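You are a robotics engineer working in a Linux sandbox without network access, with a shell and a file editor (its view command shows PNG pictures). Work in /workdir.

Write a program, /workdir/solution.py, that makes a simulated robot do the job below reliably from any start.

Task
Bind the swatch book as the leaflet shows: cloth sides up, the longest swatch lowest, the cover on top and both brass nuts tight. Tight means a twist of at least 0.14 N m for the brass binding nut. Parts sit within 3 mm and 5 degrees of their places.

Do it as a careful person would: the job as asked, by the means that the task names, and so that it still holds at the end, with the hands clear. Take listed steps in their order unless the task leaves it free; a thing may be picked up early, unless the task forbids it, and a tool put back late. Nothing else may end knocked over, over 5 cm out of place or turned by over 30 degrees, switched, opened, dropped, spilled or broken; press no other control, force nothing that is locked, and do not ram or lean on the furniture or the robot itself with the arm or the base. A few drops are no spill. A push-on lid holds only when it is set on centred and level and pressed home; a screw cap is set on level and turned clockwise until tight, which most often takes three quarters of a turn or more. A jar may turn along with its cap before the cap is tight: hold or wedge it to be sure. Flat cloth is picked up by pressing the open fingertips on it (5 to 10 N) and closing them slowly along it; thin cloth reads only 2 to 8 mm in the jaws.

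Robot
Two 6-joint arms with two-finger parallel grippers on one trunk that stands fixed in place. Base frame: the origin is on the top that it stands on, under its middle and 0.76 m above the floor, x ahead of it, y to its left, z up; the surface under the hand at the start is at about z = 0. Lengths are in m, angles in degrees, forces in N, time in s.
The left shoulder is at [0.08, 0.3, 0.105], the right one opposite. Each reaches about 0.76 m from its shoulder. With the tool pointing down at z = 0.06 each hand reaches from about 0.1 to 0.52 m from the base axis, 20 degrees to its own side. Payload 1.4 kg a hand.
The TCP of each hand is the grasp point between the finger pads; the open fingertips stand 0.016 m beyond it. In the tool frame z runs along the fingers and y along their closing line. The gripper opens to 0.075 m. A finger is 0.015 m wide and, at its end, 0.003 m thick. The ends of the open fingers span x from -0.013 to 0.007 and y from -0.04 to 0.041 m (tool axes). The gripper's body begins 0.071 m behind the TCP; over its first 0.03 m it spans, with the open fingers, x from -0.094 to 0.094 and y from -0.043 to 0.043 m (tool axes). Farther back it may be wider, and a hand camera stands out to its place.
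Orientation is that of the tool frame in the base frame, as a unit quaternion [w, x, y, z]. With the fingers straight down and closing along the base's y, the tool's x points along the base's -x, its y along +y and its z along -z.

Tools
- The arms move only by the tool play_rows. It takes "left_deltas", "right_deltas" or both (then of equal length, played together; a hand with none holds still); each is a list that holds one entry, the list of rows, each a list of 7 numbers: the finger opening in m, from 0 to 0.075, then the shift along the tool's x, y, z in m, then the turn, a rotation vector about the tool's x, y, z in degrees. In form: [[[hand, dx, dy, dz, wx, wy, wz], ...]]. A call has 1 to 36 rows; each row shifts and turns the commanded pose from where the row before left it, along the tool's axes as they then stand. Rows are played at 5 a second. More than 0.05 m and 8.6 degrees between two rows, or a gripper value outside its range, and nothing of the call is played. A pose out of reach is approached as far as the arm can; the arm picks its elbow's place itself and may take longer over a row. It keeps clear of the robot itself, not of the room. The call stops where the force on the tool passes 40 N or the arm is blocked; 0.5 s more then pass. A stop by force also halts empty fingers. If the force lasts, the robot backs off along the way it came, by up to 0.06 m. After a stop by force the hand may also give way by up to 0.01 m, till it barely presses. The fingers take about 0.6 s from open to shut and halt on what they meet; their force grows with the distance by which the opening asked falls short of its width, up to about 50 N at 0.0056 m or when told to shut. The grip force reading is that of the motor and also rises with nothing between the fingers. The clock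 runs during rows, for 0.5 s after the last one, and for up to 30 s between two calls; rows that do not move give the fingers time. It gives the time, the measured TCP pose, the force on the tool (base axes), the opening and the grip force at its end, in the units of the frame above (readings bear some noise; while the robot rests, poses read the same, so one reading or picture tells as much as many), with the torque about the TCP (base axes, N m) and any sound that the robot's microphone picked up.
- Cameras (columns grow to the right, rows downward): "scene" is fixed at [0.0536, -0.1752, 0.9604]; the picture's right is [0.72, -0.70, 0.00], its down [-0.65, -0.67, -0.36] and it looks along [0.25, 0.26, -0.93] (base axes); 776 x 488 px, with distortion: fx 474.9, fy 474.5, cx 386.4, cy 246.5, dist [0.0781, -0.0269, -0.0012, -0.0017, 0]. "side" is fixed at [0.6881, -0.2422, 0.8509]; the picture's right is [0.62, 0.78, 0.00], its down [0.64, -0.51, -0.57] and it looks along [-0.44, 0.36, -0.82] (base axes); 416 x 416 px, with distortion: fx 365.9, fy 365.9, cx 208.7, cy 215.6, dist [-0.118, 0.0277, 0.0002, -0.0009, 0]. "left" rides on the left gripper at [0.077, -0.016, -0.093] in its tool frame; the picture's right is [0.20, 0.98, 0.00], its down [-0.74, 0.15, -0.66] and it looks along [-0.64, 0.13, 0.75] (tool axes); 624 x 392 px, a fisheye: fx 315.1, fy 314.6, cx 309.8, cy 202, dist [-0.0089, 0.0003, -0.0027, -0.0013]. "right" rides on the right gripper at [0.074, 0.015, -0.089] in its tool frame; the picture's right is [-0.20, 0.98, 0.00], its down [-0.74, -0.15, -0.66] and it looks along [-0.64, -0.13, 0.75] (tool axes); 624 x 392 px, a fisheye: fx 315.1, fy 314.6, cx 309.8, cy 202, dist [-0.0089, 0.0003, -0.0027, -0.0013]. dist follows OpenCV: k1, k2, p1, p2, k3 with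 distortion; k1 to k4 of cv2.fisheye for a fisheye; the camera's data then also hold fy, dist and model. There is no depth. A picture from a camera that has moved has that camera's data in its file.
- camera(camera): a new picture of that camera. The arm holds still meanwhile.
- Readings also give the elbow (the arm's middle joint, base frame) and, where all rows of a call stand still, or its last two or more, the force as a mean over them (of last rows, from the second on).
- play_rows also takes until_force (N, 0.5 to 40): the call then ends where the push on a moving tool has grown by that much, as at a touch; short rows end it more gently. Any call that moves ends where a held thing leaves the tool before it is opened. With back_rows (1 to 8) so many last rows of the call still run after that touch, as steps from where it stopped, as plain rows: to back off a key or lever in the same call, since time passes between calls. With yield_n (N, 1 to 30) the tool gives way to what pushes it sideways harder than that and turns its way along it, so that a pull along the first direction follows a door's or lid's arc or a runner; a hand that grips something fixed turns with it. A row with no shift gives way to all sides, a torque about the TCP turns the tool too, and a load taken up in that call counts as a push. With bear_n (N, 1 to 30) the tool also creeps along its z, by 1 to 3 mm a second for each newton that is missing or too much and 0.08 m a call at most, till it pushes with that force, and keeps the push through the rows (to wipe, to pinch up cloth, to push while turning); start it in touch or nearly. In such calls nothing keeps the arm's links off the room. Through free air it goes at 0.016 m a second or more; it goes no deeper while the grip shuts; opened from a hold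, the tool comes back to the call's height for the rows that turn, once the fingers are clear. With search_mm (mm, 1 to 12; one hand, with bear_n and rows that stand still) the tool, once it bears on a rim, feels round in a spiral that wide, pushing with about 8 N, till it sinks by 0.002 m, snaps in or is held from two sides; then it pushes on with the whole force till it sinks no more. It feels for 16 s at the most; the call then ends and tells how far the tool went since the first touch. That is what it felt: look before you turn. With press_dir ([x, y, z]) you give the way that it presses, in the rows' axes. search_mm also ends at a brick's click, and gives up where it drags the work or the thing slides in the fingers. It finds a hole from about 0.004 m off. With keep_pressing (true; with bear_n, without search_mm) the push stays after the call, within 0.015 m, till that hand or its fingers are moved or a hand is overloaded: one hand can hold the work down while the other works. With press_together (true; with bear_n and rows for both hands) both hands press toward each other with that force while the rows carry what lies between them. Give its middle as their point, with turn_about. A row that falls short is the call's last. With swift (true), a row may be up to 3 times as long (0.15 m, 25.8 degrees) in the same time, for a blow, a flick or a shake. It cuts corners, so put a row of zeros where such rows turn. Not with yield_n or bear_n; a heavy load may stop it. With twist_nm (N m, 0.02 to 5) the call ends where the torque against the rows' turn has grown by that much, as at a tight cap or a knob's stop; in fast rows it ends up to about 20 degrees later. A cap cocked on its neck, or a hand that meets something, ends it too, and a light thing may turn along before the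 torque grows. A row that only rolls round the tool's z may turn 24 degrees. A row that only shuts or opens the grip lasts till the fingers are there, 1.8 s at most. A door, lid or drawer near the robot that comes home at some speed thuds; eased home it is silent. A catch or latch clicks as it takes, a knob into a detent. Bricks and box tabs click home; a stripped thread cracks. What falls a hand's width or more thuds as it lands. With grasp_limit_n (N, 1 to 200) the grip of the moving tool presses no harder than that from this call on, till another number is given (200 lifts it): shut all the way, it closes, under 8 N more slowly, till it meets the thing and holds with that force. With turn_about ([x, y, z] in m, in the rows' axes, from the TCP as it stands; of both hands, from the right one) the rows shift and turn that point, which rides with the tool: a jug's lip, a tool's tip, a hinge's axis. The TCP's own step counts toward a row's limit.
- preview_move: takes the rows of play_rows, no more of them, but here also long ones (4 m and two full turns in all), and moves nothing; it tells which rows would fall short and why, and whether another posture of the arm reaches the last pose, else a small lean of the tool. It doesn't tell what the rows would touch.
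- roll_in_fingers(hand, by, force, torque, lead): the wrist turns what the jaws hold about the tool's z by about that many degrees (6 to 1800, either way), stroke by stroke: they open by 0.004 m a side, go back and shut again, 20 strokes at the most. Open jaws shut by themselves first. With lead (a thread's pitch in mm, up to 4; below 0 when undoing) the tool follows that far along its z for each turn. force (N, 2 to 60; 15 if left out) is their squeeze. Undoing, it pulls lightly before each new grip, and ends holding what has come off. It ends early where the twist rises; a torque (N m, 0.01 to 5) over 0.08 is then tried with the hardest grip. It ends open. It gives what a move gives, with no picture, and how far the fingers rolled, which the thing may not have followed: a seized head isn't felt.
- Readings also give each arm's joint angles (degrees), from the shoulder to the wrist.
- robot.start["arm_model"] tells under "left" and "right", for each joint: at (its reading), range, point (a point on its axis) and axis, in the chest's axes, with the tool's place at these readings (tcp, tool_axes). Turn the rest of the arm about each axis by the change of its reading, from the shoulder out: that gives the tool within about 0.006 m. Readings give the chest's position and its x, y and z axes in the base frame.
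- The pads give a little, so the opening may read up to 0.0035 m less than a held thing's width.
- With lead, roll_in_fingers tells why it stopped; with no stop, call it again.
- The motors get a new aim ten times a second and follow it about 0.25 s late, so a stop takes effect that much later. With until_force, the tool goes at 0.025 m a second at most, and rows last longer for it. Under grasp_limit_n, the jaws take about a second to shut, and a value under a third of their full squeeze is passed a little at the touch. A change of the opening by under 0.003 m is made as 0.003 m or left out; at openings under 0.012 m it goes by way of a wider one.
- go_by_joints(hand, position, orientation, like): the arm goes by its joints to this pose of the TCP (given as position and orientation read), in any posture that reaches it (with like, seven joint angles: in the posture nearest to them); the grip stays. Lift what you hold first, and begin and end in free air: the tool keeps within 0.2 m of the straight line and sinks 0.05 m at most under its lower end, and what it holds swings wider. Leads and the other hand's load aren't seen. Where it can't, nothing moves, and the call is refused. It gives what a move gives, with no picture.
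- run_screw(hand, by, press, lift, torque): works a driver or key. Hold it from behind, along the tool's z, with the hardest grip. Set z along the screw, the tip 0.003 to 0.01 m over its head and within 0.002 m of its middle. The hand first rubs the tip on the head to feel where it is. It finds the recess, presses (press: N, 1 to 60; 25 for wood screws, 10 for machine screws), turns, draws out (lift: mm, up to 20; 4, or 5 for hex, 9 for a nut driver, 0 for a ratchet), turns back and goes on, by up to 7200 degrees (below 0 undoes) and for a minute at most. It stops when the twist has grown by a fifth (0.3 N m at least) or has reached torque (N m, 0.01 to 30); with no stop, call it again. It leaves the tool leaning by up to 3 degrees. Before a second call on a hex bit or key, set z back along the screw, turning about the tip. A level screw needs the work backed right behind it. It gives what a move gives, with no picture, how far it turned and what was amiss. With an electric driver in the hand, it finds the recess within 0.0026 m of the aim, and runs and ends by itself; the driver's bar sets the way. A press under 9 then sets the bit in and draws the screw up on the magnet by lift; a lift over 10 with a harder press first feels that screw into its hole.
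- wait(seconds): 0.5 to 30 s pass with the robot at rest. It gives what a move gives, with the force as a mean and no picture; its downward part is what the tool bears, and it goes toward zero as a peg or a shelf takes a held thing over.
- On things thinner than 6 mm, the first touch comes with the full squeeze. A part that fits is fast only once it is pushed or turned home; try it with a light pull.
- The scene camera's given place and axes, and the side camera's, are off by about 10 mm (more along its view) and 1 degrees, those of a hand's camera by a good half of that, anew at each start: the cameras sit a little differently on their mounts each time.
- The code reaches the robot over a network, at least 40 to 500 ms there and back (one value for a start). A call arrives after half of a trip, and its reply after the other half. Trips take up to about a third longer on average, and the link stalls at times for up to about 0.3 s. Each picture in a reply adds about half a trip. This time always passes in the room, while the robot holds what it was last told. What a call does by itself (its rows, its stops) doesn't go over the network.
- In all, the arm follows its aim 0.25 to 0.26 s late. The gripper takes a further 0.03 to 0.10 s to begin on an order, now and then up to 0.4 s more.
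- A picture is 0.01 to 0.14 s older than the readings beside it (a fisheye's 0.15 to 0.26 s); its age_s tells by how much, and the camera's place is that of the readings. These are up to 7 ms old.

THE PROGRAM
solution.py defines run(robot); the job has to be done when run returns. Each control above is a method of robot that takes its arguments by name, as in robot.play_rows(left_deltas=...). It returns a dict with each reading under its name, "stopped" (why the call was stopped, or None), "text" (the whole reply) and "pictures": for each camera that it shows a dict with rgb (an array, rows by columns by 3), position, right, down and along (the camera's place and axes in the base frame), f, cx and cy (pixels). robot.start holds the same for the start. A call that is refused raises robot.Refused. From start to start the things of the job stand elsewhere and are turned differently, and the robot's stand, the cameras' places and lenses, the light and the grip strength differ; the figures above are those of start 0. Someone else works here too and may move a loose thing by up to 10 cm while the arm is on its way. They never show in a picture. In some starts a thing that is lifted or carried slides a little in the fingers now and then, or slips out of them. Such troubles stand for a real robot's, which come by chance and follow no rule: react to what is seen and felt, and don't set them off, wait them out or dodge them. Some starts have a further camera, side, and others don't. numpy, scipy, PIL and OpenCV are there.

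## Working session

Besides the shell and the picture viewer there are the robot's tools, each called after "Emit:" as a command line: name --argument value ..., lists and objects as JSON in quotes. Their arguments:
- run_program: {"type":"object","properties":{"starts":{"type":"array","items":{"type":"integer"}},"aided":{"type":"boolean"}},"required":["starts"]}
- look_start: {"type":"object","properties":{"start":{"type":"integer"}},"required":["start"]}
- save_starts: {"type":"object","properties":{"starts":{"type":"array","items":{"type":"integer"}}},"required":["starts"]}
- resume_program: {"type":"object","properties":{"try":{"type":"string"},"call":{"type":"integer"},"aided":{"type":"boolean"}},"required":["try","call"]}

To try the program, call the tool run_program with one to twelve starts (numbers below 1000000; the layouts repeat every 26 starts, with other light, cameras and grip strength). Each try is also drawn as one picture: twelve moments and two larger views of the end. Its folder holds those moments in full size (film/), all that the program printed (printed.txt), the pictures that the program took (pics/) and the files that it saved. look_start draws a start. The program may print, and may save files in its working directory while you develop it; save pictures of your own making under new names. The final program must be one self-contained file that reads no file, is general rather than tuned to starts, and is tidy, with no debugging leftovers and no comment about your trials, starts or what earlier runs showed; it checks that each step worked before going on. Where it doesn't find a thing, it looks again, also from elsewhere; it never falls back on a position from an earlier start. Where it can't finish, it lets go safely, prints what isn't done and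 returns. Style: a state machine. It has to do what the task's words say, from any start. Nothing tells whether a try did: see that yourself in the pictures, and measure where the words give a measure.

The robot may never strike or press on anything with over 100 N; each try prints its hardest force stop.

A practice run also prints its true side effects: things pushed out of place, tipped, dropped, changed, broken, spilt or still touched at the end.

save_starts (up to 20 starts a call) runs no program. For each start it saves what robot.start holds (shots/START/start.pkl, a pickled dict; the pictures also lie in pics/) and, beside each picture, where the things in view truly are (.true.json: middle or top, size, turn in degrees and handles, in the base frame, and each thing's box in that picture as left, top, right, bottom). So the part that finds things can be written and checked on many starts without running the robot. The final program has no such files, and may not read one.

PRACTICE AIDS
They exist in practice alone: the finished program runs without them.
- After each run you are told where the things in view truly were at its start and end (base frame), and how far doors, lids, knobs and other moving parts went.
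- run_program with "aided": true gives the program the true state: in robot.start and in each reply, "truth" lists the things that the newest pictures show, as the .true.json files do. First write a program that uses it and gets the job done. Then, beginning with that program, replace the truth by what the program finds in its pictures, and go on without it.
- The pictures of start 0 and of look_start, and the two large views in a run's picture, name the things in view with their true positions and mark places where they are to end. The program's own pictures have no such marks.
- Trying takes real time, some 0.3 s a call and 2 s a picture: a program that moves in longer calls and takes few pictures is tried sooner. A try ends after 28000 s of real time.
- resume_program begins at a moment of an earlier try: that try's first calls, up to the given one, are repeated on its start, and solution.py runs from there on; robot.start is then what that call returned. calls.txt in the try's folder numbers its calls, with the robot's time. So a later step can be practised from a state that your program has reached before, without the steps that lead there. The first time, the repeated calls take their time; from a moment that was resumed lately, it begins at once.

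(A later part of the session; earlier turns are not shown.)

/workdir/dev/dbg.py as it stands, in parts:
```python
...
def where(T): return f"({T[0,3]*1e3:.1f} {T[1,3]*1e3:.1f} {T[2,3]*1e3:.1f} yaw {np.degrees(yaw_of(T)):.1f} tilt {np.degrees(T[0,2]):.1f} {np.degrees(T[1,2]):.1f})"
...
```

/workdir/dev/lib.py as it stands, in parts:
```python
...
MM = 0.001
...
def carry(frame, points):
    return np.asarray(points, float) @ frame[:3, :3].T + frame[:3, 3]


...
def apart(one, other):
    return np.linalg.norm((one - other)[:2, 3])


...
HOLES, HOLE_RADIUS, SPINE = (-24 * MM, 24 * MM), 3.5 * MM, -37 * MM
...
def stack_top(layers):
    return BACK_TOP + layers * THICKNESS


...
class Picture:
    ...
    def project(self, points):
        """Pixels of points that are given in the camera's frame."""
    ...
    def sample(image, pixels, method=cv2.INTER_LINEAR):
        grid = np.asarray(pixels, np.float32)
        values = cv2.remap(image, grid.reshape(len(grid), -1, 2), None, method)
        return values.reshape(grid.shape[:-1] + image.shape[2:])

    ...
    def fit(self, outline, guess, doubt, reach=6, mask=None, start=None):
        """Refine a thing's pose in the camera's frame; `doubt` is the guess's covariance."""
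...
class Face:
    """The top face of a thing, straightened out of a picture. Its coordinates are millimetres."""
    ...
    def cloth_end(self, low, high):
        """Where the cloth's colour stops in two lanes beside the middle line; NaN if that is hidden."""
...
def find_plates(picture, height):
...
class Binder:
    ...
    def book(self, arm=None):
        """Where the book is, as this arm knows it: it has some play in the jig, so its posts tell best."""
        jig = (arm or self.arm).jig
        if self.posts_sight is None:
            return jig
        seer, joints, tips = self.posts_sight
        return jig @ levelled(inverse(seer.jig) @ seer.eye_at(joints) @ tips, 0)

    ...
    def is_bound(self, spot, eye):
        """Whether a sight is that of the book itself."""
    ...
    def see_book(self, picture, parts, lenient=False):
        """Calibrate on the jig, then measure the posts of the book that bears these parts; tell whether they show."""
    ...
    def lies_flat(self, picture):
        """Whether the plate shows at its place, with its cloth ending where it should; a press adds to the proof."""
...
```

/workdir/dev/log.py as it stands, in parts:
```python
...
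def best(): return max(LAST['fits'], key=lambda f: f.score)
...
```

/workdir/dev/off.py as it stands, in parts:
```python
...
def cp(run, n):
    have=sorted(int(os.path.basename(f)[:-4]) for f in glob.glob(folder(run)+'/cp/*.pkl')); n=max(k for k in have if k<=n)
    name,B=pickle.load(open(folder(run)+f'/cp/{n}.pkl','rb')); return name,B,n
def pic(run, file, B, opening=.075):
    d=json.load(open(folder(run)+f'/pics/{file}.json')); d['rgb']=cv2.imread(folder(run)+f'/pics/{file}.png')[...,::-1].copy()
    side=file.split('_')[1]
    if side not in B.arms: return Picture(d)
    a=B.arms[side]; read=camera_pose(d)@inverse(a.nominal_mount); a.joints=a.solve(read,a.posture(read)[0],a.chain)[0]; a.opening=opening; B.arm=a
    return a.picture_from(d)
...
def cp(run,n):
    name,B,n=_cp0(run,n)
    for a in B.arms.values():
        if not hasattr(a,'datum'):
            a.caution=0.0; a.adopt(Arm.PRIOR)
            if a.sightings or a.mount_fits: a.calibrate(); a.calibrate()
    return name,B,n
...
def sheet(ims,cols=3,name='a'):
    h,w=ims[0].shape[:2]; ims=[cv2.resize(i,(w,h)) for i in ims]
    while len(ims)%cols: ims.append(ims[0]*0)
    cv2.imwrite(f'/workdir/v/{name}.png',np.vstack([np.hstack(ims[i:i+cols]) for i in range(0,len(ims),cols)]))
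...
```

View /workdir/v/a.png

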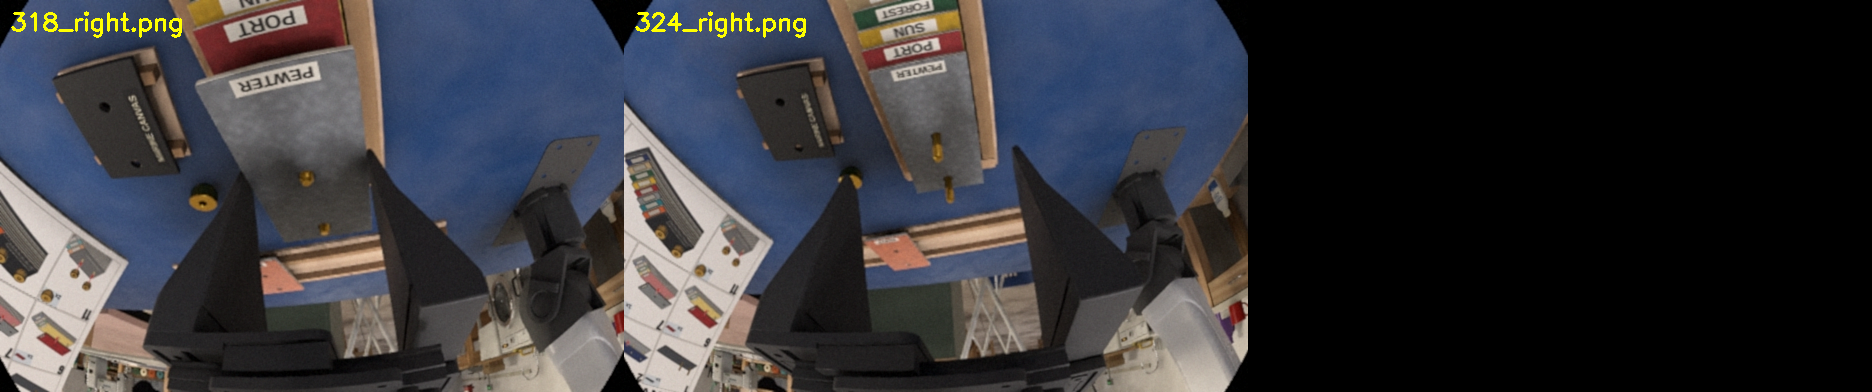

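```bash
cd /workdir; cat > /tmp/sh.py <<'E'
import cv2, numpy as np, glob, sys, os
run=sys.argv[1]; want=[int(x) for x in sys.argv[2:]]
cams=[int(l.split()[0]) for l in open(f'runs/{run}/calls.txt') if l.split()[-1]=='camera']
files=[f for f in sorted(glob.glob(f'runs/{run}/pics/*.png')) if not os.path.basename(f).startswith('000')]
m=dict(zip(cams,files)); print(len(cams),len(files))
ims=[]
for n in want:
    im=cv2.resize(cv2.imread(m[n]),(624,392)); cv2.putText(im,f"{n} {m[n].split('/')[-1]}",(10,30),0,0.8,(0,255,255),2); ims.append(im)
while len(ims)%3: ims.append(ims[0]*0)
cv2.imwrite('v/a.png',np.vstack([np.hstack(ims[i:i+3]) for i in range(0,len(ims),3)]))
E
python3 /tmp/sh.py 031_start193 301 303 308 313 318 321 324 326 329
```

```text
176 176
```

View /workdir/v/a.png

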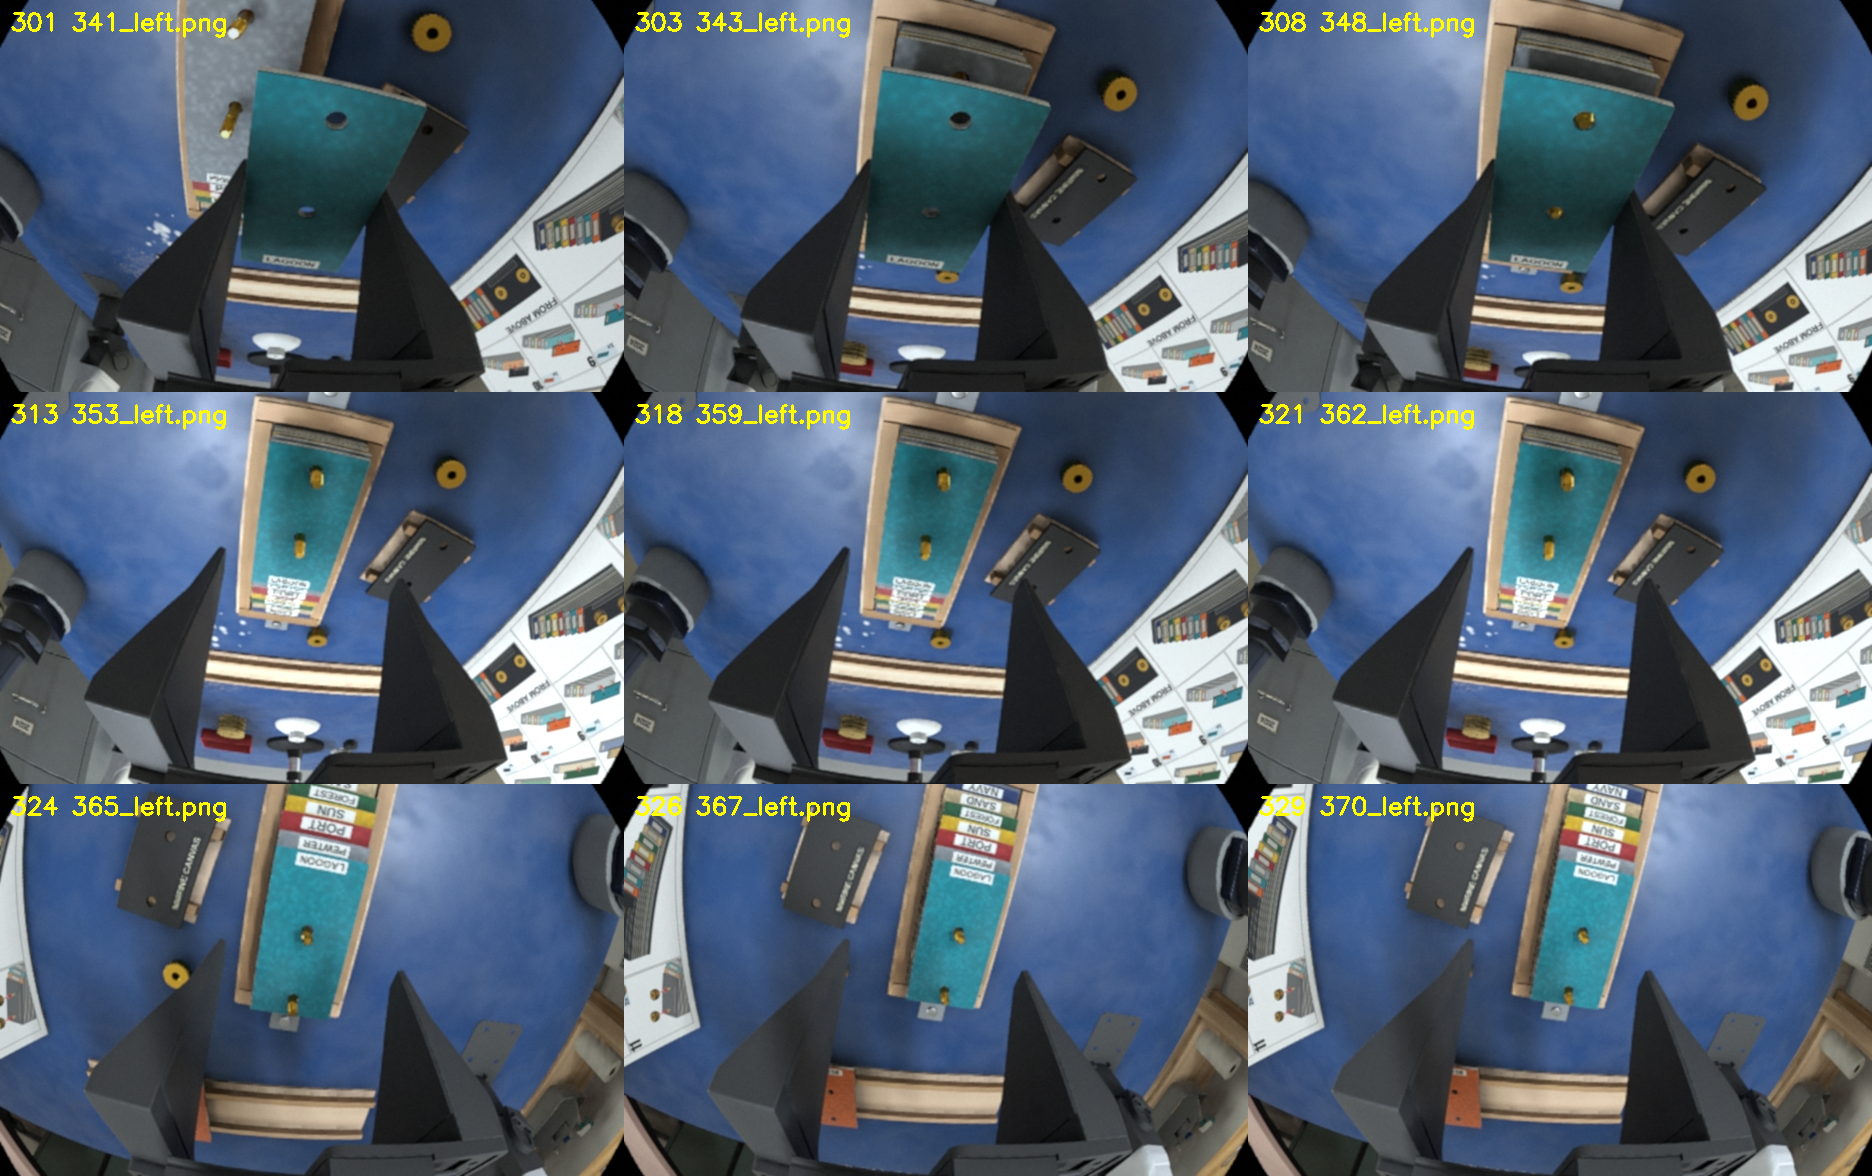

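Emit:
run_program --starts '[193]' --aided true

```text
start 193: the program ran to its end; ended at 1024 s after 561 calls; force stops 0; side effects: none; picture: runs/032_start193/film.png
truly, at the start (base frame, m): blue canvas swatch middle [0.388, -0.115, 0.015], turned -87.0 degrees; beige canvas swatch middle [0.201, 0.34, 0.015], turned -86.0 degrees; green canvas swatch middle [0.455, 0.359, 0.015], turned -86.0 degrees; yellow canvas swatch middle [0.218, -0.124, 0.015], turned -87.0 degrees; red canvas swatch middle [0.286, 0.346, 0.015], turned -86.0 degrees; grey canvas swatch middle [0.473, -0.11, 0.015], turned -87.0 degrees; teal canvas swatch middle [0.303, -0.119, 0.015], turned -87.0 degrees; orange canvas swatch middle [0.37, 0.353, 0.015], turned -86.0 degrees; swatch book cover middle [0.385, 0.109, 0.015], turned -102.0 degrees; brass binding nut middle [0.325, -0.014, 0.007], turned 49.0 degrees; brass binding nut middle [0.37, 0.196, 0.007], turned 87.0 degrees; rain hood middle [0.36, -0.35, 0.016], turned 0.0 degrees; swatch rest middle [0.327, 0.35, 0.007], turned -86.0 degrees; knurled hood nut middle [0.5, -0.44, 0.012], turned 0.0 degrees; cracked louver middle [0.23, -0.36, 0.017], turned 0.0 degrees; cover pole middle [0.38, -0.5, 0.099], turned 0.0 degrees
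truly, at the end (base frame, m): blue canvas swatch middle [0.28, 0.111, 0.013], turned -89.0 degrees; beige canvas swatch middle [0.28, 0.117, 0.017], turned -89.0 degrees; green canvas swatch middle [0.28, 0.122, 0.021], turned -89.0 degrees; yellow canvas swatch middle [0.28, 0.129, 0.025], turned -89.0 degrees; red canvas swatch middle [0.28, 0.134, 0.029], turned -89.0 degrees; grey canvas swatch middle [0.28, 0.139, 0.033], turned -89.0 degrees; teal canvas swatch middle [0.28, 0.144, 0.037], turned -89.0 degrees; orange canvas swatch middle [0.279, 0.15, 0.041], turned -90.0 degrees; swatch book cover middle [0.279, 0.156, 0.045], turned -89.0 degrees; brass binding nut middle [0.279, 0.186, 0.054], turned 146.0 degrees; brass binding nut middle [0.28, 0.138, 0.054], turned 49.0 degrees; scrap tray middle [0.215, -0.51, 0.014], turned 0.0 degrees; cracked louver middle [0.23, -0.36, 0.017], turned 0.0 degrees; cover pole middle [0.38, -0.5, 0.099], turned 0.0 degrees; swatch rest middle [0.327, 0.35, 0.007], turned -86.0 degrees; rain hood middle [0.36, -0.35, 0.016], turned 0.0 degrees
Setback with the swatch of 175 mm: it has slid too far in the fingers
Setback with the swatch of 175 mm: it is not in the fingers as it should be
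Setback with the swatch of 120 mm: the right arm was stopped: stopped in row 6 (right hand): the held thing left the tool; the commanded pose is now the measured one
Setback with the swatch of 120 mm: the left arm was stopped: stopped in row 9 (left hand): the held thing left the tool; the commanded pose is now the measured one
The book is bound.
```

```bash
cd /workdir; grep -nE "inspect|flat " runs/032_start193/log.txt | cut -c1-210; grep -E "\[6\]" runs/032_start193/log.txt | cut -c1-60
```

```text
76: 247.3 #118 inspect [0] left
78:    flat True spine:18/18 near:22/50 far:50/50 hole 0:11/20 hole 1:9/20 end:13/14 [1.0 0.5 -0.2 | -0.0 0.0 0.0] TRUE(281 112 13 yaw -90 tilt 0)
112: 334.5 #173 inspect [1] left
114:    flat True spine:17/18 near:47/47 far:36/47 hole 0:11/20 hole 1:13/20 end:14/14 [0.6 0.2 0.0 | -0.0 0.0 -0.5] TRUE(280 117 17 yaw -90 tilt 0)
135: 366.7 #197 inspect [2] left
137:    flat True spine:18/18 near:27/44 far:44/44 hole 0:14/20 hole 1:10/20 end:9/14 [0.8 0.7 -0.1 | -0.0 0.1 -0.4] TRUE(281 122 21 yaw -90 tilt 0)
158: 401.1 #223 inspect [3] left
160:    flat True spine:18/18 near:41/41 far:41/41 hole 0:15/20 hole 1:16/20 end:10/14 [0.0 -0.2 -0.4 | -0.1 -0.0 -0.6] TRUE(279 128 25 yaw -91 tilt 0)
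181: 435.1 #250 inspect [4] left
183:    flat True spine:18/18 near:34/37 far:37/37 hole 0:15/20 hole 1:15/20 end:11/14 [-0.1 -0.8 -0.2 | -0.1 0.2 -0.2] TRUE(279 134 29 yaw -91 tilt 0)
259: 639.3 #363 inspect [5] left
261:    flat True spine:17/18 near:34/34 far:34/34 hole 0:15/20 hole 1:20/20 end:10/14 [0.2 0.5 0.1 | -0.1 -0.0 -0.1] TRUE(281 139 33 yaw -90 tilt 0)
282: 675.7 #391 inspect [6] left
284:    flat True spine:18/18 near:23/31 far:31/31 hole 0:13/20 hole 1:12/20 end:9/14 [0.9 -0.1 0.5 | 0.1 0.1 -0.1] TRUE(281 144 37 yaw -90 tilt 0)
305: 709.3 #418 inspect [7] left
307:    flat True spine:18/18 near:27/28 far:28/28 hole 0:15/20 hole 1:11/20 end:11/14 [0.7 -0.6 -0.2 | -0.1 0.1 -0.2] TRUE(280 150 41 yaw -91 tilt 0)
328: 739.9 #444 inspect [8] left
330:    flat True spine:18/18 near:25/25 far:23/25 hole 0:15/20 hole 1:14/20 end:10/14 [0.6 -0.1 -0.4 | -0.0 0.3 0.0] TRUE(280 155 45 yaw -90 tilt 0)
 641.7 #365 choose [6] left
 641.7 #366 approach [6] left
 645.6 #369 grasp [6] left
 656.4 #376 line_up [6] left
 662.6 #380 thread [6] left
 672.7 #388 lay_down [6] left
 675.7 #391 inspect [6] left
```

```bash
cd /workdir; cat > /tmp/t1.py <<'E'
exec(open('/workdir/dev/off.py').read())
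ims=[]
for f in ('353_left','359_left','362_left','365_left','367_left'):
    name,B,n=cp('032_start193',391); B.robot=type('R',(),dict(truth=[],t=0,n=0))()
    B.held=None
    p=pic('031_start193',f,B)
    print(f)
    B.see_book(p,B.done+[B.part])
    part=B.part
    r=B.lies_flat(p); fit=best()
    face=Face(p,fit.in_camera)
    print('   len',(face.cloth_end(19,24)-SPINE)*1e3,(face.cloth_end(0,13)-SPINE)*1e3)
    for h in (stack_top(B.layers)+5*MM, stack_top(B.layers)+4*MM, .012):
        for s in find_plates(p,h): print('   ',round(h*1e3),round(s.length*1e3,1),where(s.frame),round(s.distance,3),B.is_bound(s,p.eye), round(apart(s.frame,B.book())*1e3,1))
    rgb=p.sample(p.data['rgb'],p.project(carry(fit.in_camera,np.stack([face.x,face.y,0*face.x],-1)*MM)))
    ims.append(cv2.resize(rgb[...,::-1],None,fx=5,fy=5))
sheet(ims,1)
E
python3 /tmp/t1.py 2>&1 | cut -c1-200
```

```text
353_left
    book (280.7 163.6 0.0 yaw -90.3 tilt 0.0 0.0) back [-0.9 -0.6 0.0 | 0.0 0.0 0.5] | post 0:28/32 post 1:30/32 
    flat False spine:18/18 near:31/31 far:31/31 hole 0:11/20 hole 1:16/20 end:11/14 [1.0 -0.3 -0.1 | -0.1 0.0 -0.5] 
   len 112.49999999999999 77.5
    40 nan (279.9 163.3 38.4 yaw -90.3 tilt 0.2 0.1) 0.219 True 1.3
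    40 84.5 (378.5 126.6 26.4 yaw -102.8 tilt 1.7 0.5) 0.248 False 105.4
    39 nan (279.9 163.3 38.4 yaw -90.3 tilt 0.2 0.1) 0.219 True 1.3
    12 84.5 (383.3 120.4 20.5 yaw -103.1 tilt 2.1 0.6) 0.258 False 112.2
359_left
    book (280.7 163.6 0.0 yaw -90.3 tilt 0.0 0.0) back [-1.1 -0.2 0.0 | 0.0 0.0 0.2] | post 0:32/32 post 1:31/32 
    flat False spine:18/18 near:31/31 far:31/31 hole 0:16/20 hole 1:14/20 end:12/14 [1.0 -0.5 0.0 | -0.0 0.0 -0.1] 
   len 112.49999999999999 77.5
    40 nan (280.0 163.7 39.0 yaw -90.3 tilt 0.5 -0.1) 0.218 True 1.2
    40 109.0 (279.8 115.3 38.4 yaw 89.7 tilt 0.1 -0.5) 0.205 False 49.4
    39 nan (280.0 163.7 39.0 yaw -90.3 tilt 0.5 -0.1) 0.218 True 1.2
    39 109.0 (279.8 115.3 38.4 yaw 89.8 tilt -0.0 -0.4) 0.205 False 49.5
    12 89.5 (384.9 119.2 16.7 yaw -101.7 tilt -2.5 -0.2) 0.264 False 113.9
362_left
    book (280.7 163.6 0.0 yaw -90.3 tilt 0.0 0.0) back [-0.9 -0.4 0.0 | 0.0 0.0 0.3] | post 0:24/32 post 1:31/32 
    flat False spine:18/18 near:31/31 far:31/31 hole 0:15/20 hole 1:14/20 end:11/14 [1.0 -0.5 -0.1 | -0.0 0.1 -0.3] 
   len 112.49999999999999 77.5
    40 nan (279.8 163.4 38.8 yaw -90.3 tilt 0.3 -0.3) 0.219 True 1.2
    39 nan (279.8 163.4 38.8 yaw -90.3 tilt 0.3 -0.2) 0.219 True 1.2
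    12 85.5 (383.6 119.9 20.0 yaw -101.0 tilt 1.5 -1.8) 0.26 False 112.6
365_left
    book (281.0 163.5 0.0 yaw -90.3 tilt 0.0 0.0) back [-0.5 1.2 0.0 | 0.0 0.0 0.1] | post 0:32/32 post 1:25/32 
    flat True spine:16/18 near:31/31 far:31/31 hole 0:14/20 hole 1:17/20 end:14/14 [0.3 -0.5 -0.2 | -0.0 -0.1 -0.2] 
   len 108.50000000000001 99.5
    40 109.0 (281.6 163.9 38.5 yaw -90.4 tilt 0.0 0.7) 0.194 True 0.5
    39 109.0 (281.7 163.9 38.5 yaw -90.4 tilt 0.0 0.7) 0.194 True 0.5
    12 86.5 (386.3 117.3 16.0 yaw -102.5 tilt -0.1 0.3) 0.224 False 114.1
    12 110.0 (281.5 165.2 37.5 yaw -90.1 tilt 0.7 2.3) 0.195 True 1.3
367_left
    book (280.9 163.6 0.0 yaw -90.3 tilt 0.0 0.0) back [-0.3 0.9 0.0 | 0.0 0.0 0.2] | post 0:32/32 post 1:32/32 
    flat True spine:15/18 near:31/31 far:31/31 hole 0:15/20 hole 1:14/20 end:14/14 [0.4 -0.4 -0.0 | -0.0 -0.1 -0.2] 
   len 108.50000000000001 99.5
    40 109.0 (281.4 163.6 38.8 yaw -90.2 tilt 0.4 1.0) 0.228 True 0.5
    40 83.5 (385.0 114.6 23.6 yaw -102.8 tilt -0.7 1.5) 0.24 False 114.3
    39 109.0 (281.5 163.6 38.8 yaw -90.2 tilt 0.5 1.0) 0.228 True 0.5
    12 86.5 (386.5 117.1 14.3 yaw -102.5 tilt 0.5 -0.3) 0.249 False 114.7
```

View /workdir/v/a.png

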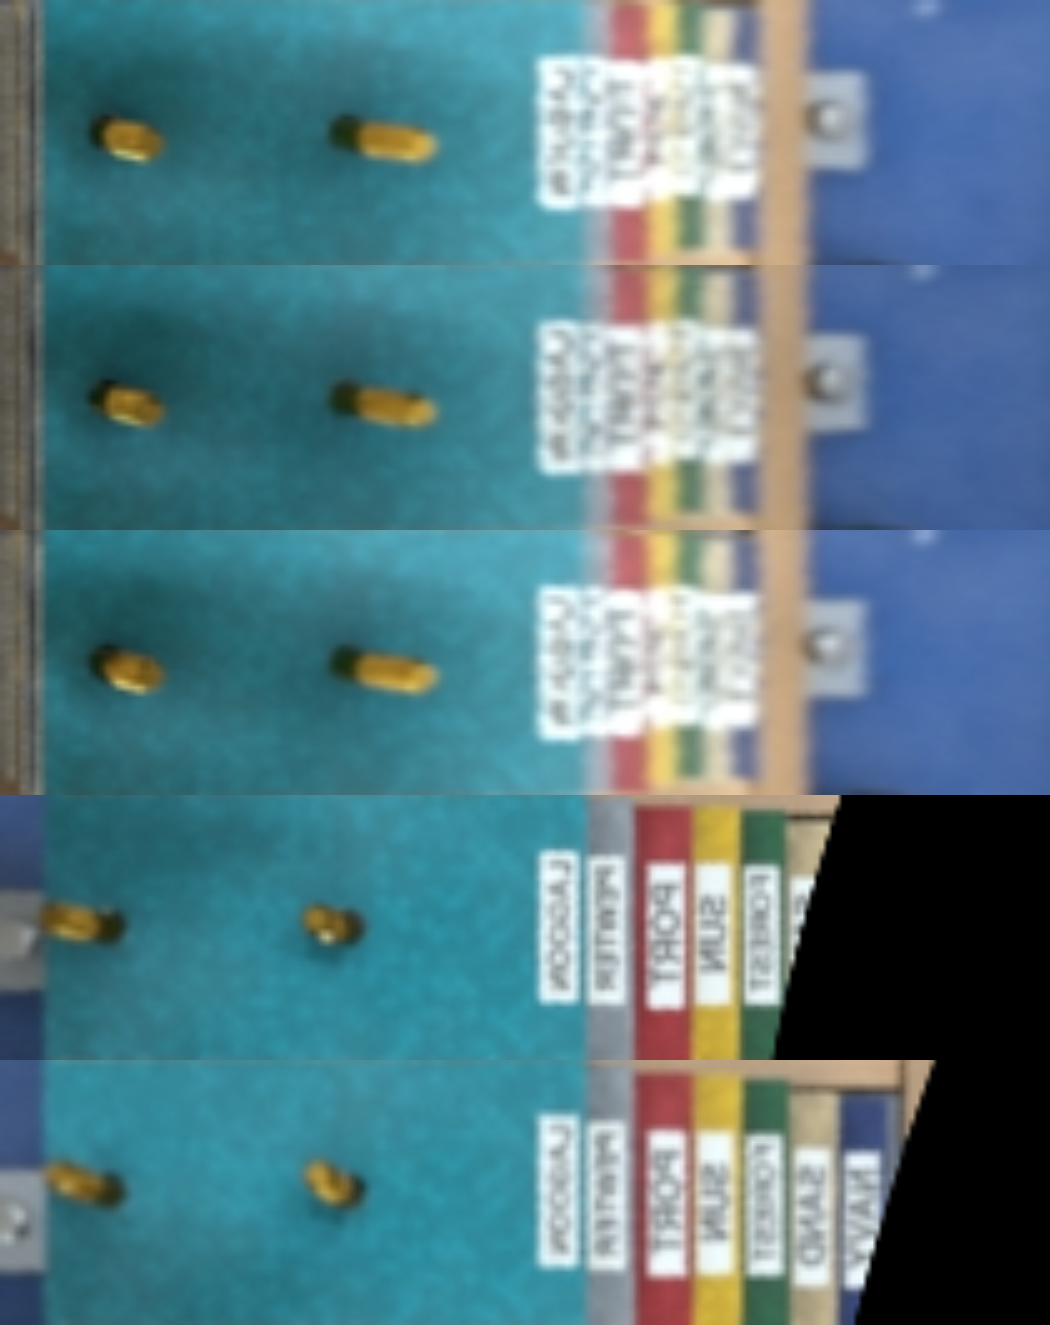

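```bash
cd /workdir; grep -nE "^ *[0-9.]+ #.*\[(0|5)\]|SETBACK|    !|held |plan |measure" runs/032_start193/log.txt | awk -F: '($1>15 && $1<76) || ($1>184 && $1<258)' | cut -c1-190
```

```text
16: 125.7 #39 choose [0] right
17:    plan right (387.2 -61.2 17.0 yaw -82.7 tilt 0.0 0.0) R 8  over 0
18: 125.7 #40 approach [0] right
20:    measure (386.3 -114.1 14.6 yaw -86.1 tilt 0.0 0.0) spine:18/18 near:47/50 far:46/50 hole 0:20/20 hole 1:20/20 end:14/14 TRUE(388 -115 15 yaw -87 tilt 0)
21:    plan right (382.8 -63.7 16.6 yaw -86.1 tilt 0.0 0.0) R 8  over 0
22: 135.4 #43 grasp [0] right
23:    measure (385.7 -112.8 14.4 yaw -86.3 tilt 0.0 0.0) spine:17/18 near:43/45 far:38/49 hole 0:16/20 hole 1:19/20 end:0/0 TRUE(388 -115 15 yaw -87 tilt 0)
25: 144.6 #48 line_up [0] right
26:    held  [-1.1 0.1 0.1 | -0.4 -0.1 0.1] at [228.3 101.4 72.7 | -0.7 -0.6 3.0] spine:16/18 near:27/27 far:41/41 hole 0:19/20 hole 1:12/20 end:0/2 op 54.2 TRUE(385 -117 88 yaw -87 tilt 0)
27:    held  [0.5 0.1 -2.0 | -0.1 1.4 0.1] at [-28.2 -78.9 61.6 | 0.4 0.8 -0.1] spine:18/18 near:25/27 far:33/42 hole 0:11/20 hole 1:13/20 end:0/0 op 54.2 TRUE(200 139 73 yaw -90 tilt 1)
29: 152.9 #52 thread [0] right
30:  SETBACK it has slid too far in the fingers
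31: 152.9 #52 recover [0] right
32: 154.5 #53 set_down [0] right
33:    held  [0.2 0.0 -2.2 | -0.3 1.2 0.2] at [-25.5 -80.8 76.9 | 0.1 0.8 0.0] spine:18/18 near:25/27 far:38/42 hole 0:12/20 hole 1:17/20 end:0/0 op 54.2 TRUE(199 137 89 yaw -90 tilt 1)
34:    held  [0.7 0.0 -1.9 | -0.5 1.4 0.2] at [35.7 -129.1 60.1 | -0.4 -0.0 0.1] spine:17/18 near:24/26 far:42/42 hole 0:14/20 hole 1:16/20 end:0/0 op 54.2 TRUE(153 77 72 yaw -90 tilt 1)
36: 166.5 #63 choose [0] right
37:    plan left (149.9 130.5 4.0 yaw -89.9 tilt 0.0 0.0) S 0  over 0
38: 166.5 #64 approach [0] right
40:    measure (151.5 76.9 2.5 yaw -88.7 tilt 0.0 0.0) spine:17/18 near:45/50 far:20/50 hole 0:18/20 hole 1:17/20 end:14/14 TRUE(154 78 2 yaw -90 tilt 0)
41:    plan left (150.4 127.4 4.5 yaw -88.7 tilt 0.0 0.0) S 0  over 0
42: 181.3 #68 grasp [0] left
43:    measure (150.0 76.3 2.3 yaw -88.7 tilt 0.0 0.0) spine:0/0 near:30/44 far:37/49 hole 0:8/8 hole 1:16/20 end:14/14 TRUE(154 78 2 yaw -90 tilt 0)
45: 192.9 #75 line_up [0] left
46:    held  [0.4 0.1 -3.2 | -0.4 -0.1 0.1] at [32.1 -130.6 66.6 | -0.8 -0.0 -0.1] spine:0/0 near:29/30 far:37/41 hole 0:8/12 hole 1:15/20 end:14/14 op 54.1 TRUE(154 78 79 yaw -90 tilt 0)
47:    held  [0.1 0.3 -2.6 | -1.2 -0.0 0.1] at [-14.6 40.2 63.2 | -1.0 0.5 0.0] spine:0/0 near:28/30 far:31/41 hole 0:10/12 hole 1:17/20 end:11/14 op 54.1 TRUE(323 130 76 yaw -90 tilt 0)
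49: 197.7 #79 thread [0] left
50:    held NOT SEEN [0.1 0.3 -2.6 | -1.2 -0.0 0.1] at [-0.0 0.5 47.1 | -0.1 -0.1 -0.1] spine:0/0 near:28/30 far:20/42 hole 0:10/11 hole 1:19/20 end:10/14 op 54.0 TRUE(280 113 58 yaw -90 til
51:  SETBACK it is not in the fingers as it should be
52: 200.9 #81 recover [0] left
53: 202.9 #82 set_down [0] left
54:    held  [0.1 0.4 -5.4 | -0.8 0.1 -0.1] at [0.3 1.7 65.3 | 0.1 0.2 -0.4] spine:0/0 near:30/30 far:30/42 hole 0:10/12 hole 1:19/20 end:13/14 op 54.0 TRUE(281 112 78 yaw -90 tilt 1)
55:    held  [0.2 0.4 -5.5 | -0.8 0.2 -0.1] at [29.2 -130.0 62.3 | 0.0 0.2 -0.2] spine:0/0 near:30/30 far:36/42 hole 0:10/12 hole 1:15/20 end:14/14 op 54.0 TRUE(151 83 74 yaw -90 tilt 1)
57: 213.7 #92 choose [0] left
58:    plan left (149.7 130.5 4.0 yaw -89.7 tilt 0.0 0.0) S 0  over 0
59: 213.7 #93 approach [0] left
61:    measure (152.2 79.7 2.6 yaw -89.7 tilt 0.0 0.0) spine:18/18 near:42/50 far:28/50 hole 0:17/20 hole 1:18/20 end:13/14 TRUE(152 82 2 yaw -90 tilt 0)
62:    plan left (152.0 130.2 4.6 yaw -89.7 tilt 0.0 0.0) S 0  over 0
63: 216.9 #96 grasp [0] left
64:    measure (150.6 78.5 2.2 yaw -89.8 tilt 0.0 0.0) spine:0/0 near:28/44 far:34/49 hole 0:8/8 hole 1:16/20 end:14/14 TRUE(152 82 2 yaw -90 tilt 0)
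66: 228.0 #103 line_up [0] left
67:    held  [-0.7 0.4 -3.1 | -0.4 -0.1 -0.2] at [30.1 -129.7 67.4 | -0.7 -0.0 -0.1] spine:0/0 near:29/29 far:39/42 hole 0:7/10 hole 1:17/20 end:14/14 op 54.0 TRUE(151 81 80 yaw -90 tilt 0)
68:    held  [-0.8 0.5 -2.9 | -0.7 -0.2 -0.2] at [-29.7 40.3 65.8 | -0.5 -0.0 0.0] spine:0/0 near:29/29 far:31/41 hole 0:8/10 hole 1:17/20 end:12/14 op 54.0 TRUE(320 142 80 yaw -90 tilt 0)
70: 232.7 #107 thread [0] left
71:    held  [-0.9 0.4 -2.9 | -0.9 -0.1 -0.2] at [-0.0 0.8 47.3 | -0.1 -0.2 0.1] spine:0/0 near:28/29 far:28/41 hole 0:8/10 hole 1:17/20 end:11/14 op 54.0 TRUE(281 113 61 yaw -90 tilt 1)
74:    held  [-1.1 0.4 -3.2 | -0.5 -0.2 -0.1] at [0.6 -0.0 39.5 | 0.5 -0.3 0.2] spine:0/0 near:27/28 far:28/41 hole 0:6/10 hole 1:15/20 end:12/14 op 54.0 TRUE(280 112 54 yaw -90 tilt 1)
75: 242.6 #115 lay_down [0] left
185: 437.7 #252 choose [5] left
186:    plan right (458.7 -85.2 17.0 yaw -86.3 tilt 0.0 0.0) S 0 via stopover over 0
187: 437.7 #255 approach [5] left
189:    measure (472.3 -108.5 14.2 yaw -86.7 tilt 0.0 0.0) spine:18/18 near:34/34 far:34/34 hole 0:10/20 hole 1:12/20 end:14/14 TRUE(473 -110 15 yaw -87 tilt 0)
190:    plan right (470.9 -85.5 16.2 yaw -86.7 tilt 0.0 0.0) S 0 via stopover over 0
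191: 451.7 #261 grasp [5] right
192:    measure (472.8 -110.7 14.2 yaw -87.1 tilt 0.0 0.0) spine:18/18 near:34/34 far:34/34 hole 0:9/20 hole 1:13/20 end:12/14 TRUE(473 -110 15 yaw -87 tilt 0)
194:    ! 268 play_rows {} stopped in row 6 (right hand): the held thing left the tool; the commanded pose is now the measured one
195:  SETBACK the right arm was stopped: stopped in row 6 (right hand): the held thing left the tool; the commanded pose is now the measured one
196: 462.7 #268 recover [5] right
198: 465.0 #271 choose [5] right
199:    plan right (470.4 -88.9 15.9 yaw -87.2 tilt -0.7 1.1) S 0 via stopover over 0
200: 465.0 #274 approach [5] right
202:    measure (471.0 -109.7 14.7 yaw -87.1 tilt 0.0 0.0) spine:18/18 near:34/34 far:33/34 hole 0:10/20 hole 1:6/20 end:14/14 TRUE(472 -111 15 yaw -87 tilt 0)
203:    plan right (469.8 -86.7 16.7 yaw -87.1 tilt 0.0 0.0) S 0 via stopover over 0
204: 468.4 #279 grasp [5] right
205:    measure (471.7 -111.5 14.5 yaw -87.4 tilt 0.0 0.0) spine:17/18 near:34/34 far:30/34 hole 0:6/20 hole 1:10/20 end:13/14 TRUE(472 -111 15 yaw -87 tilt 0)
207: 480.4 #286 set_down [5] right
208:    held  [-1.2 0.1 0.7 | 0.1 0.1 0.3] at [249.5 191.0 55.1 | -0.5 -0.4 2.9] spine:18/18 near:25/25 far:14/15 hole 0:10/20 hole 1:14/20 end:14/14 op 54.7 TRUE(470 -111 90 yaw -87 tilt 0)
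209:    held  [-1.2 -0.1 1.1 | 0.7 0.3 0.3] at [50.4 -163.5 41.5 | 0.4 -0.1 59.8] spine:18/18 near:25/25 far:15/15 hole 0:10/20 hole 1:11/20 end:11/14 op 54.7 TRUE(138 101 72 yaw -30 tilt 1)
211: 492.7 #296 choose [5] right
212:    plan left (117.9 110.5 7.9 yaw -30.5 tilt 0.4 0.6) S 0  over 0
213: 492.7 #297 approach [5] right
215:    measure (137.7 99.8 2.8 yaw -30.2 tilt 0.0 0.0) spine:18/18 near:34/34 far:34/34 hole 0:20/20 hole 1:11/20 end:14/14 TRUE(138 99 2 yaw -30 tilt 0)
216:    plan left (117.9 111.3 4.8 yaw -30.2 tilt 0.0 0.0) S 0  over 0
217: 507.2 #301 grasp [5] left
218:    measure (138.9 99.4 2.5 yaw -30.0 tilt 0.0 0.0) spine:15/18 near:34/34 far:34/34 hole 0:13/20 hole 1:15/20 end:13/14 TRUE(138 99 2 yaw -30 tilt 0)
220: 519.1 #308 line_up [5] left
221:    held  [0.2 0.1 -1.9 | -0.4 -0.1 -0.2] at [52.2 -163.8 49.1 | -0.8 0.1 59.8] spine:18/18 near:16/17 far:23/26 hole 0:4/20 hole 1:15/20 end:14/14 op 54.5 TRUE(137 98 80 yaw -30 tilt 0)
222:    ! 310 play_rows {} stopped in row 9 (left hand): the held thing left the tool; the commanded pose is now the measured one
223:  SETBACK the left arm was stopped: stopped in row 9 (left hand): the held thing left the tool; the commanded pose is now the measured one
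224: 522.7 #310 recover [5] left
226: 524.9 #313 choose [5] left
227: 524.9 #313 survey [5] left
240: 598.0 #337 choose [5] right
241:    plan left (200.9 131.1 17.0 yaw -57.4 tilt 0.0 0.0) S 0  over 0
242: 598.0 #338 approach [5] right
244:    measure (215.2 107.3 18.9 yaw -59.1 tilt -12.6 4.0) spine:18/18 near:34/34 far:33/34 hole 0:13/20 hole 1:6/20 end:5/14 TRUE(214 107 20 yaw -59 tilt 19)
245:    plan left (203.2 126.9 16.9 yaw -59.1 tilt -12.6 4.0) S 0  over 0
246: 609.5 #341 grasp [5] left
247:    measure (214.4 107.3 21.2 yaw -58.8 tilt -13.4 3.1) spine:17/18 near:31/34 far:33/34 hole 0:9/20 hole 1:6/20 end:8/14 TRUE(214 107 20 yaw -59 tilt 19)
249: 621.0 #348 line_up [5] left
250:    held  [-0.9 0.2 -0.2 | 2.9 0.1 -0.1] at [37.3 -77.3 51.5 | 15.1 -5.8 31.7] spine:18/18 near:16/17 far:24/25 hole 0:6/20 hole 1:9/20 end:6/14 op 54.5 TRUE(215 105 88 yaw -59 tilt 19)
251:    held  [-0.9 -0.0 -0.1 | 4.5 -0.2 -0.2] at [-0.9 40.7 46.1 | 1.4 -0.1 -0.2] spine:18/18 near:14/15 far:25/25 hole 0:5/20 hole 1:15/20 end:11/14 op 54.4 TRUE(322 141 79 yaw -90 tilt 3)
253: 626.1 #352 thread [5] left
254:    held  [-0.8 0.0 -0.1 | 4.2 -0.9 -0.4] at [-1.1 0.5 29.0 | -0.4 -0.5 -0.2] spine:18/18 near:13/14 far:24/24 hole 0:3/20 hole 1:15/20 end:12/14 op 54.4 TRUE(281 140 61 yaw -90 tilt 1)
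257:    held  [-0.8 0.0 -0.3 | 4.9 -0.3 -0.2] at [-0.3 0.0 18.5 | 0.5 0.7 0.2] spine:18/18 near:14/16 far:25/25 hole 0:8/20 hole 1:12/20 end:13/14 op 54.4 TRUE(280 138 51 yaw -90 tilt 2)
```

View /workdir/runs/031_start191/film.png

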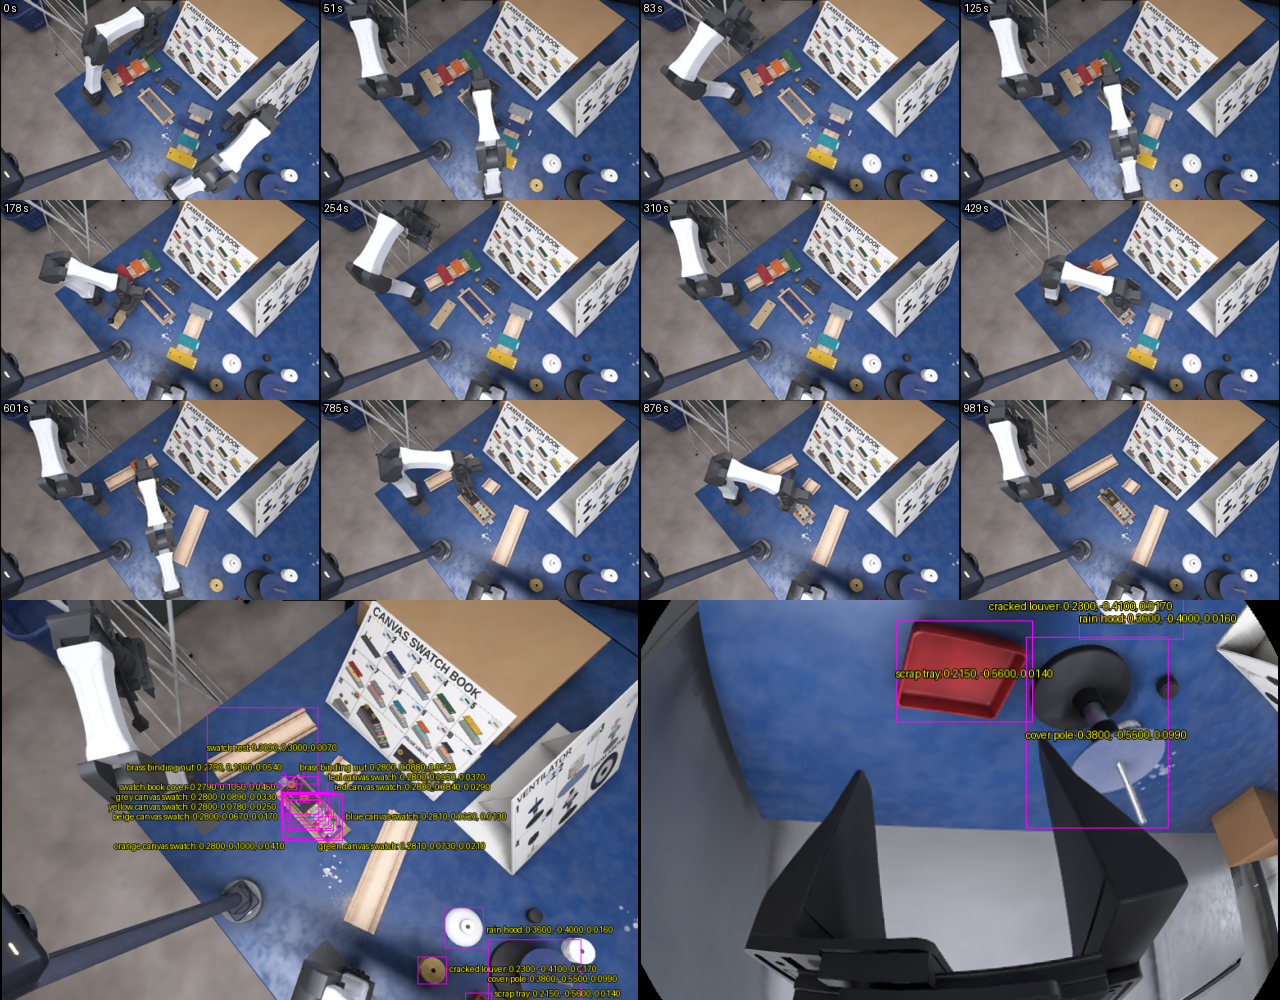

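```bash
cd /workdir; awk '$2>150 && $2<345' runs/031_start191/calls.txt | awk '{printf "%s:%s:%s ", $1,$2,substr($4,1,4)}'; echo; python3 /tmp/sh.py 031_start191 $(awk '$2>175 && $2<345 && $4=="camera"{print $1}' runs/031_start191/calls.txt | head -15); python3 -c "
import cv2; im=cv2.imread('v/a.png'); cv2.imwrite('v/a.png',cv2.resize(im,None,fx=.75,fy=.75,interpolation=cv2.INTER_AREA))"
```

```text
59:151.5:prev 60:155.4:prev 61:155.5:prev 62:157.6:play 63:157.7:came 64:160.0:play 65:161.0:play 66:162.8:play 67:164.8:play 68:164.9:came 69:168.9:prev 70:169.1:prev 71:172.9:play 72:173.0:came 73:176.0:play 74:178.2:play 75:179.2:play 76:180.8:play 77:180.9:came 78:181.9:prev 79:189.7:play 80:189.8:came 81:190.7:prev 82:190.8:prev 83:190.9:prev 84:191.1:prev 85:191.8:prev 86:199.6:play 87:201.4:play 88:208.5:play 89:208.6:came 90:210.1:play 91:210.9:play 92:211.9:play 93:213.5:play 94:213.6:came 95:215.4:prev 96:222.3:play 97:228.8:play 98:228.9:came 99:232.3:play 100:232.4:came 101:234.6:play 102:235.6:play 103:235.6:came 104:241.2:play 105:241.3:came 106:245.2:play 107:245.3:came 108:249.8:play 109:249.9:came 110:254.3:play 111:254.4:came 112:258.6:play 113:258.7:came 114:264.8:play 115:264.9:came 116:271.1:play 117:271.4:came 118:279.3:play 119:286.1:play 120:286.2:came 121:293.3:play 122:293.4:came 123:302.2:play 124:302.2:came 125:310.3:play 126:310.4:came 127:313.1:came 128:316.4:prev 129:323.7:play 130:323.8:came 131:326.9:play 132:327.0:came 133:329.3:play 134:330.3:play 135:330.4:came 136:332.4:prev 137:339.8:play 
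139 139
```

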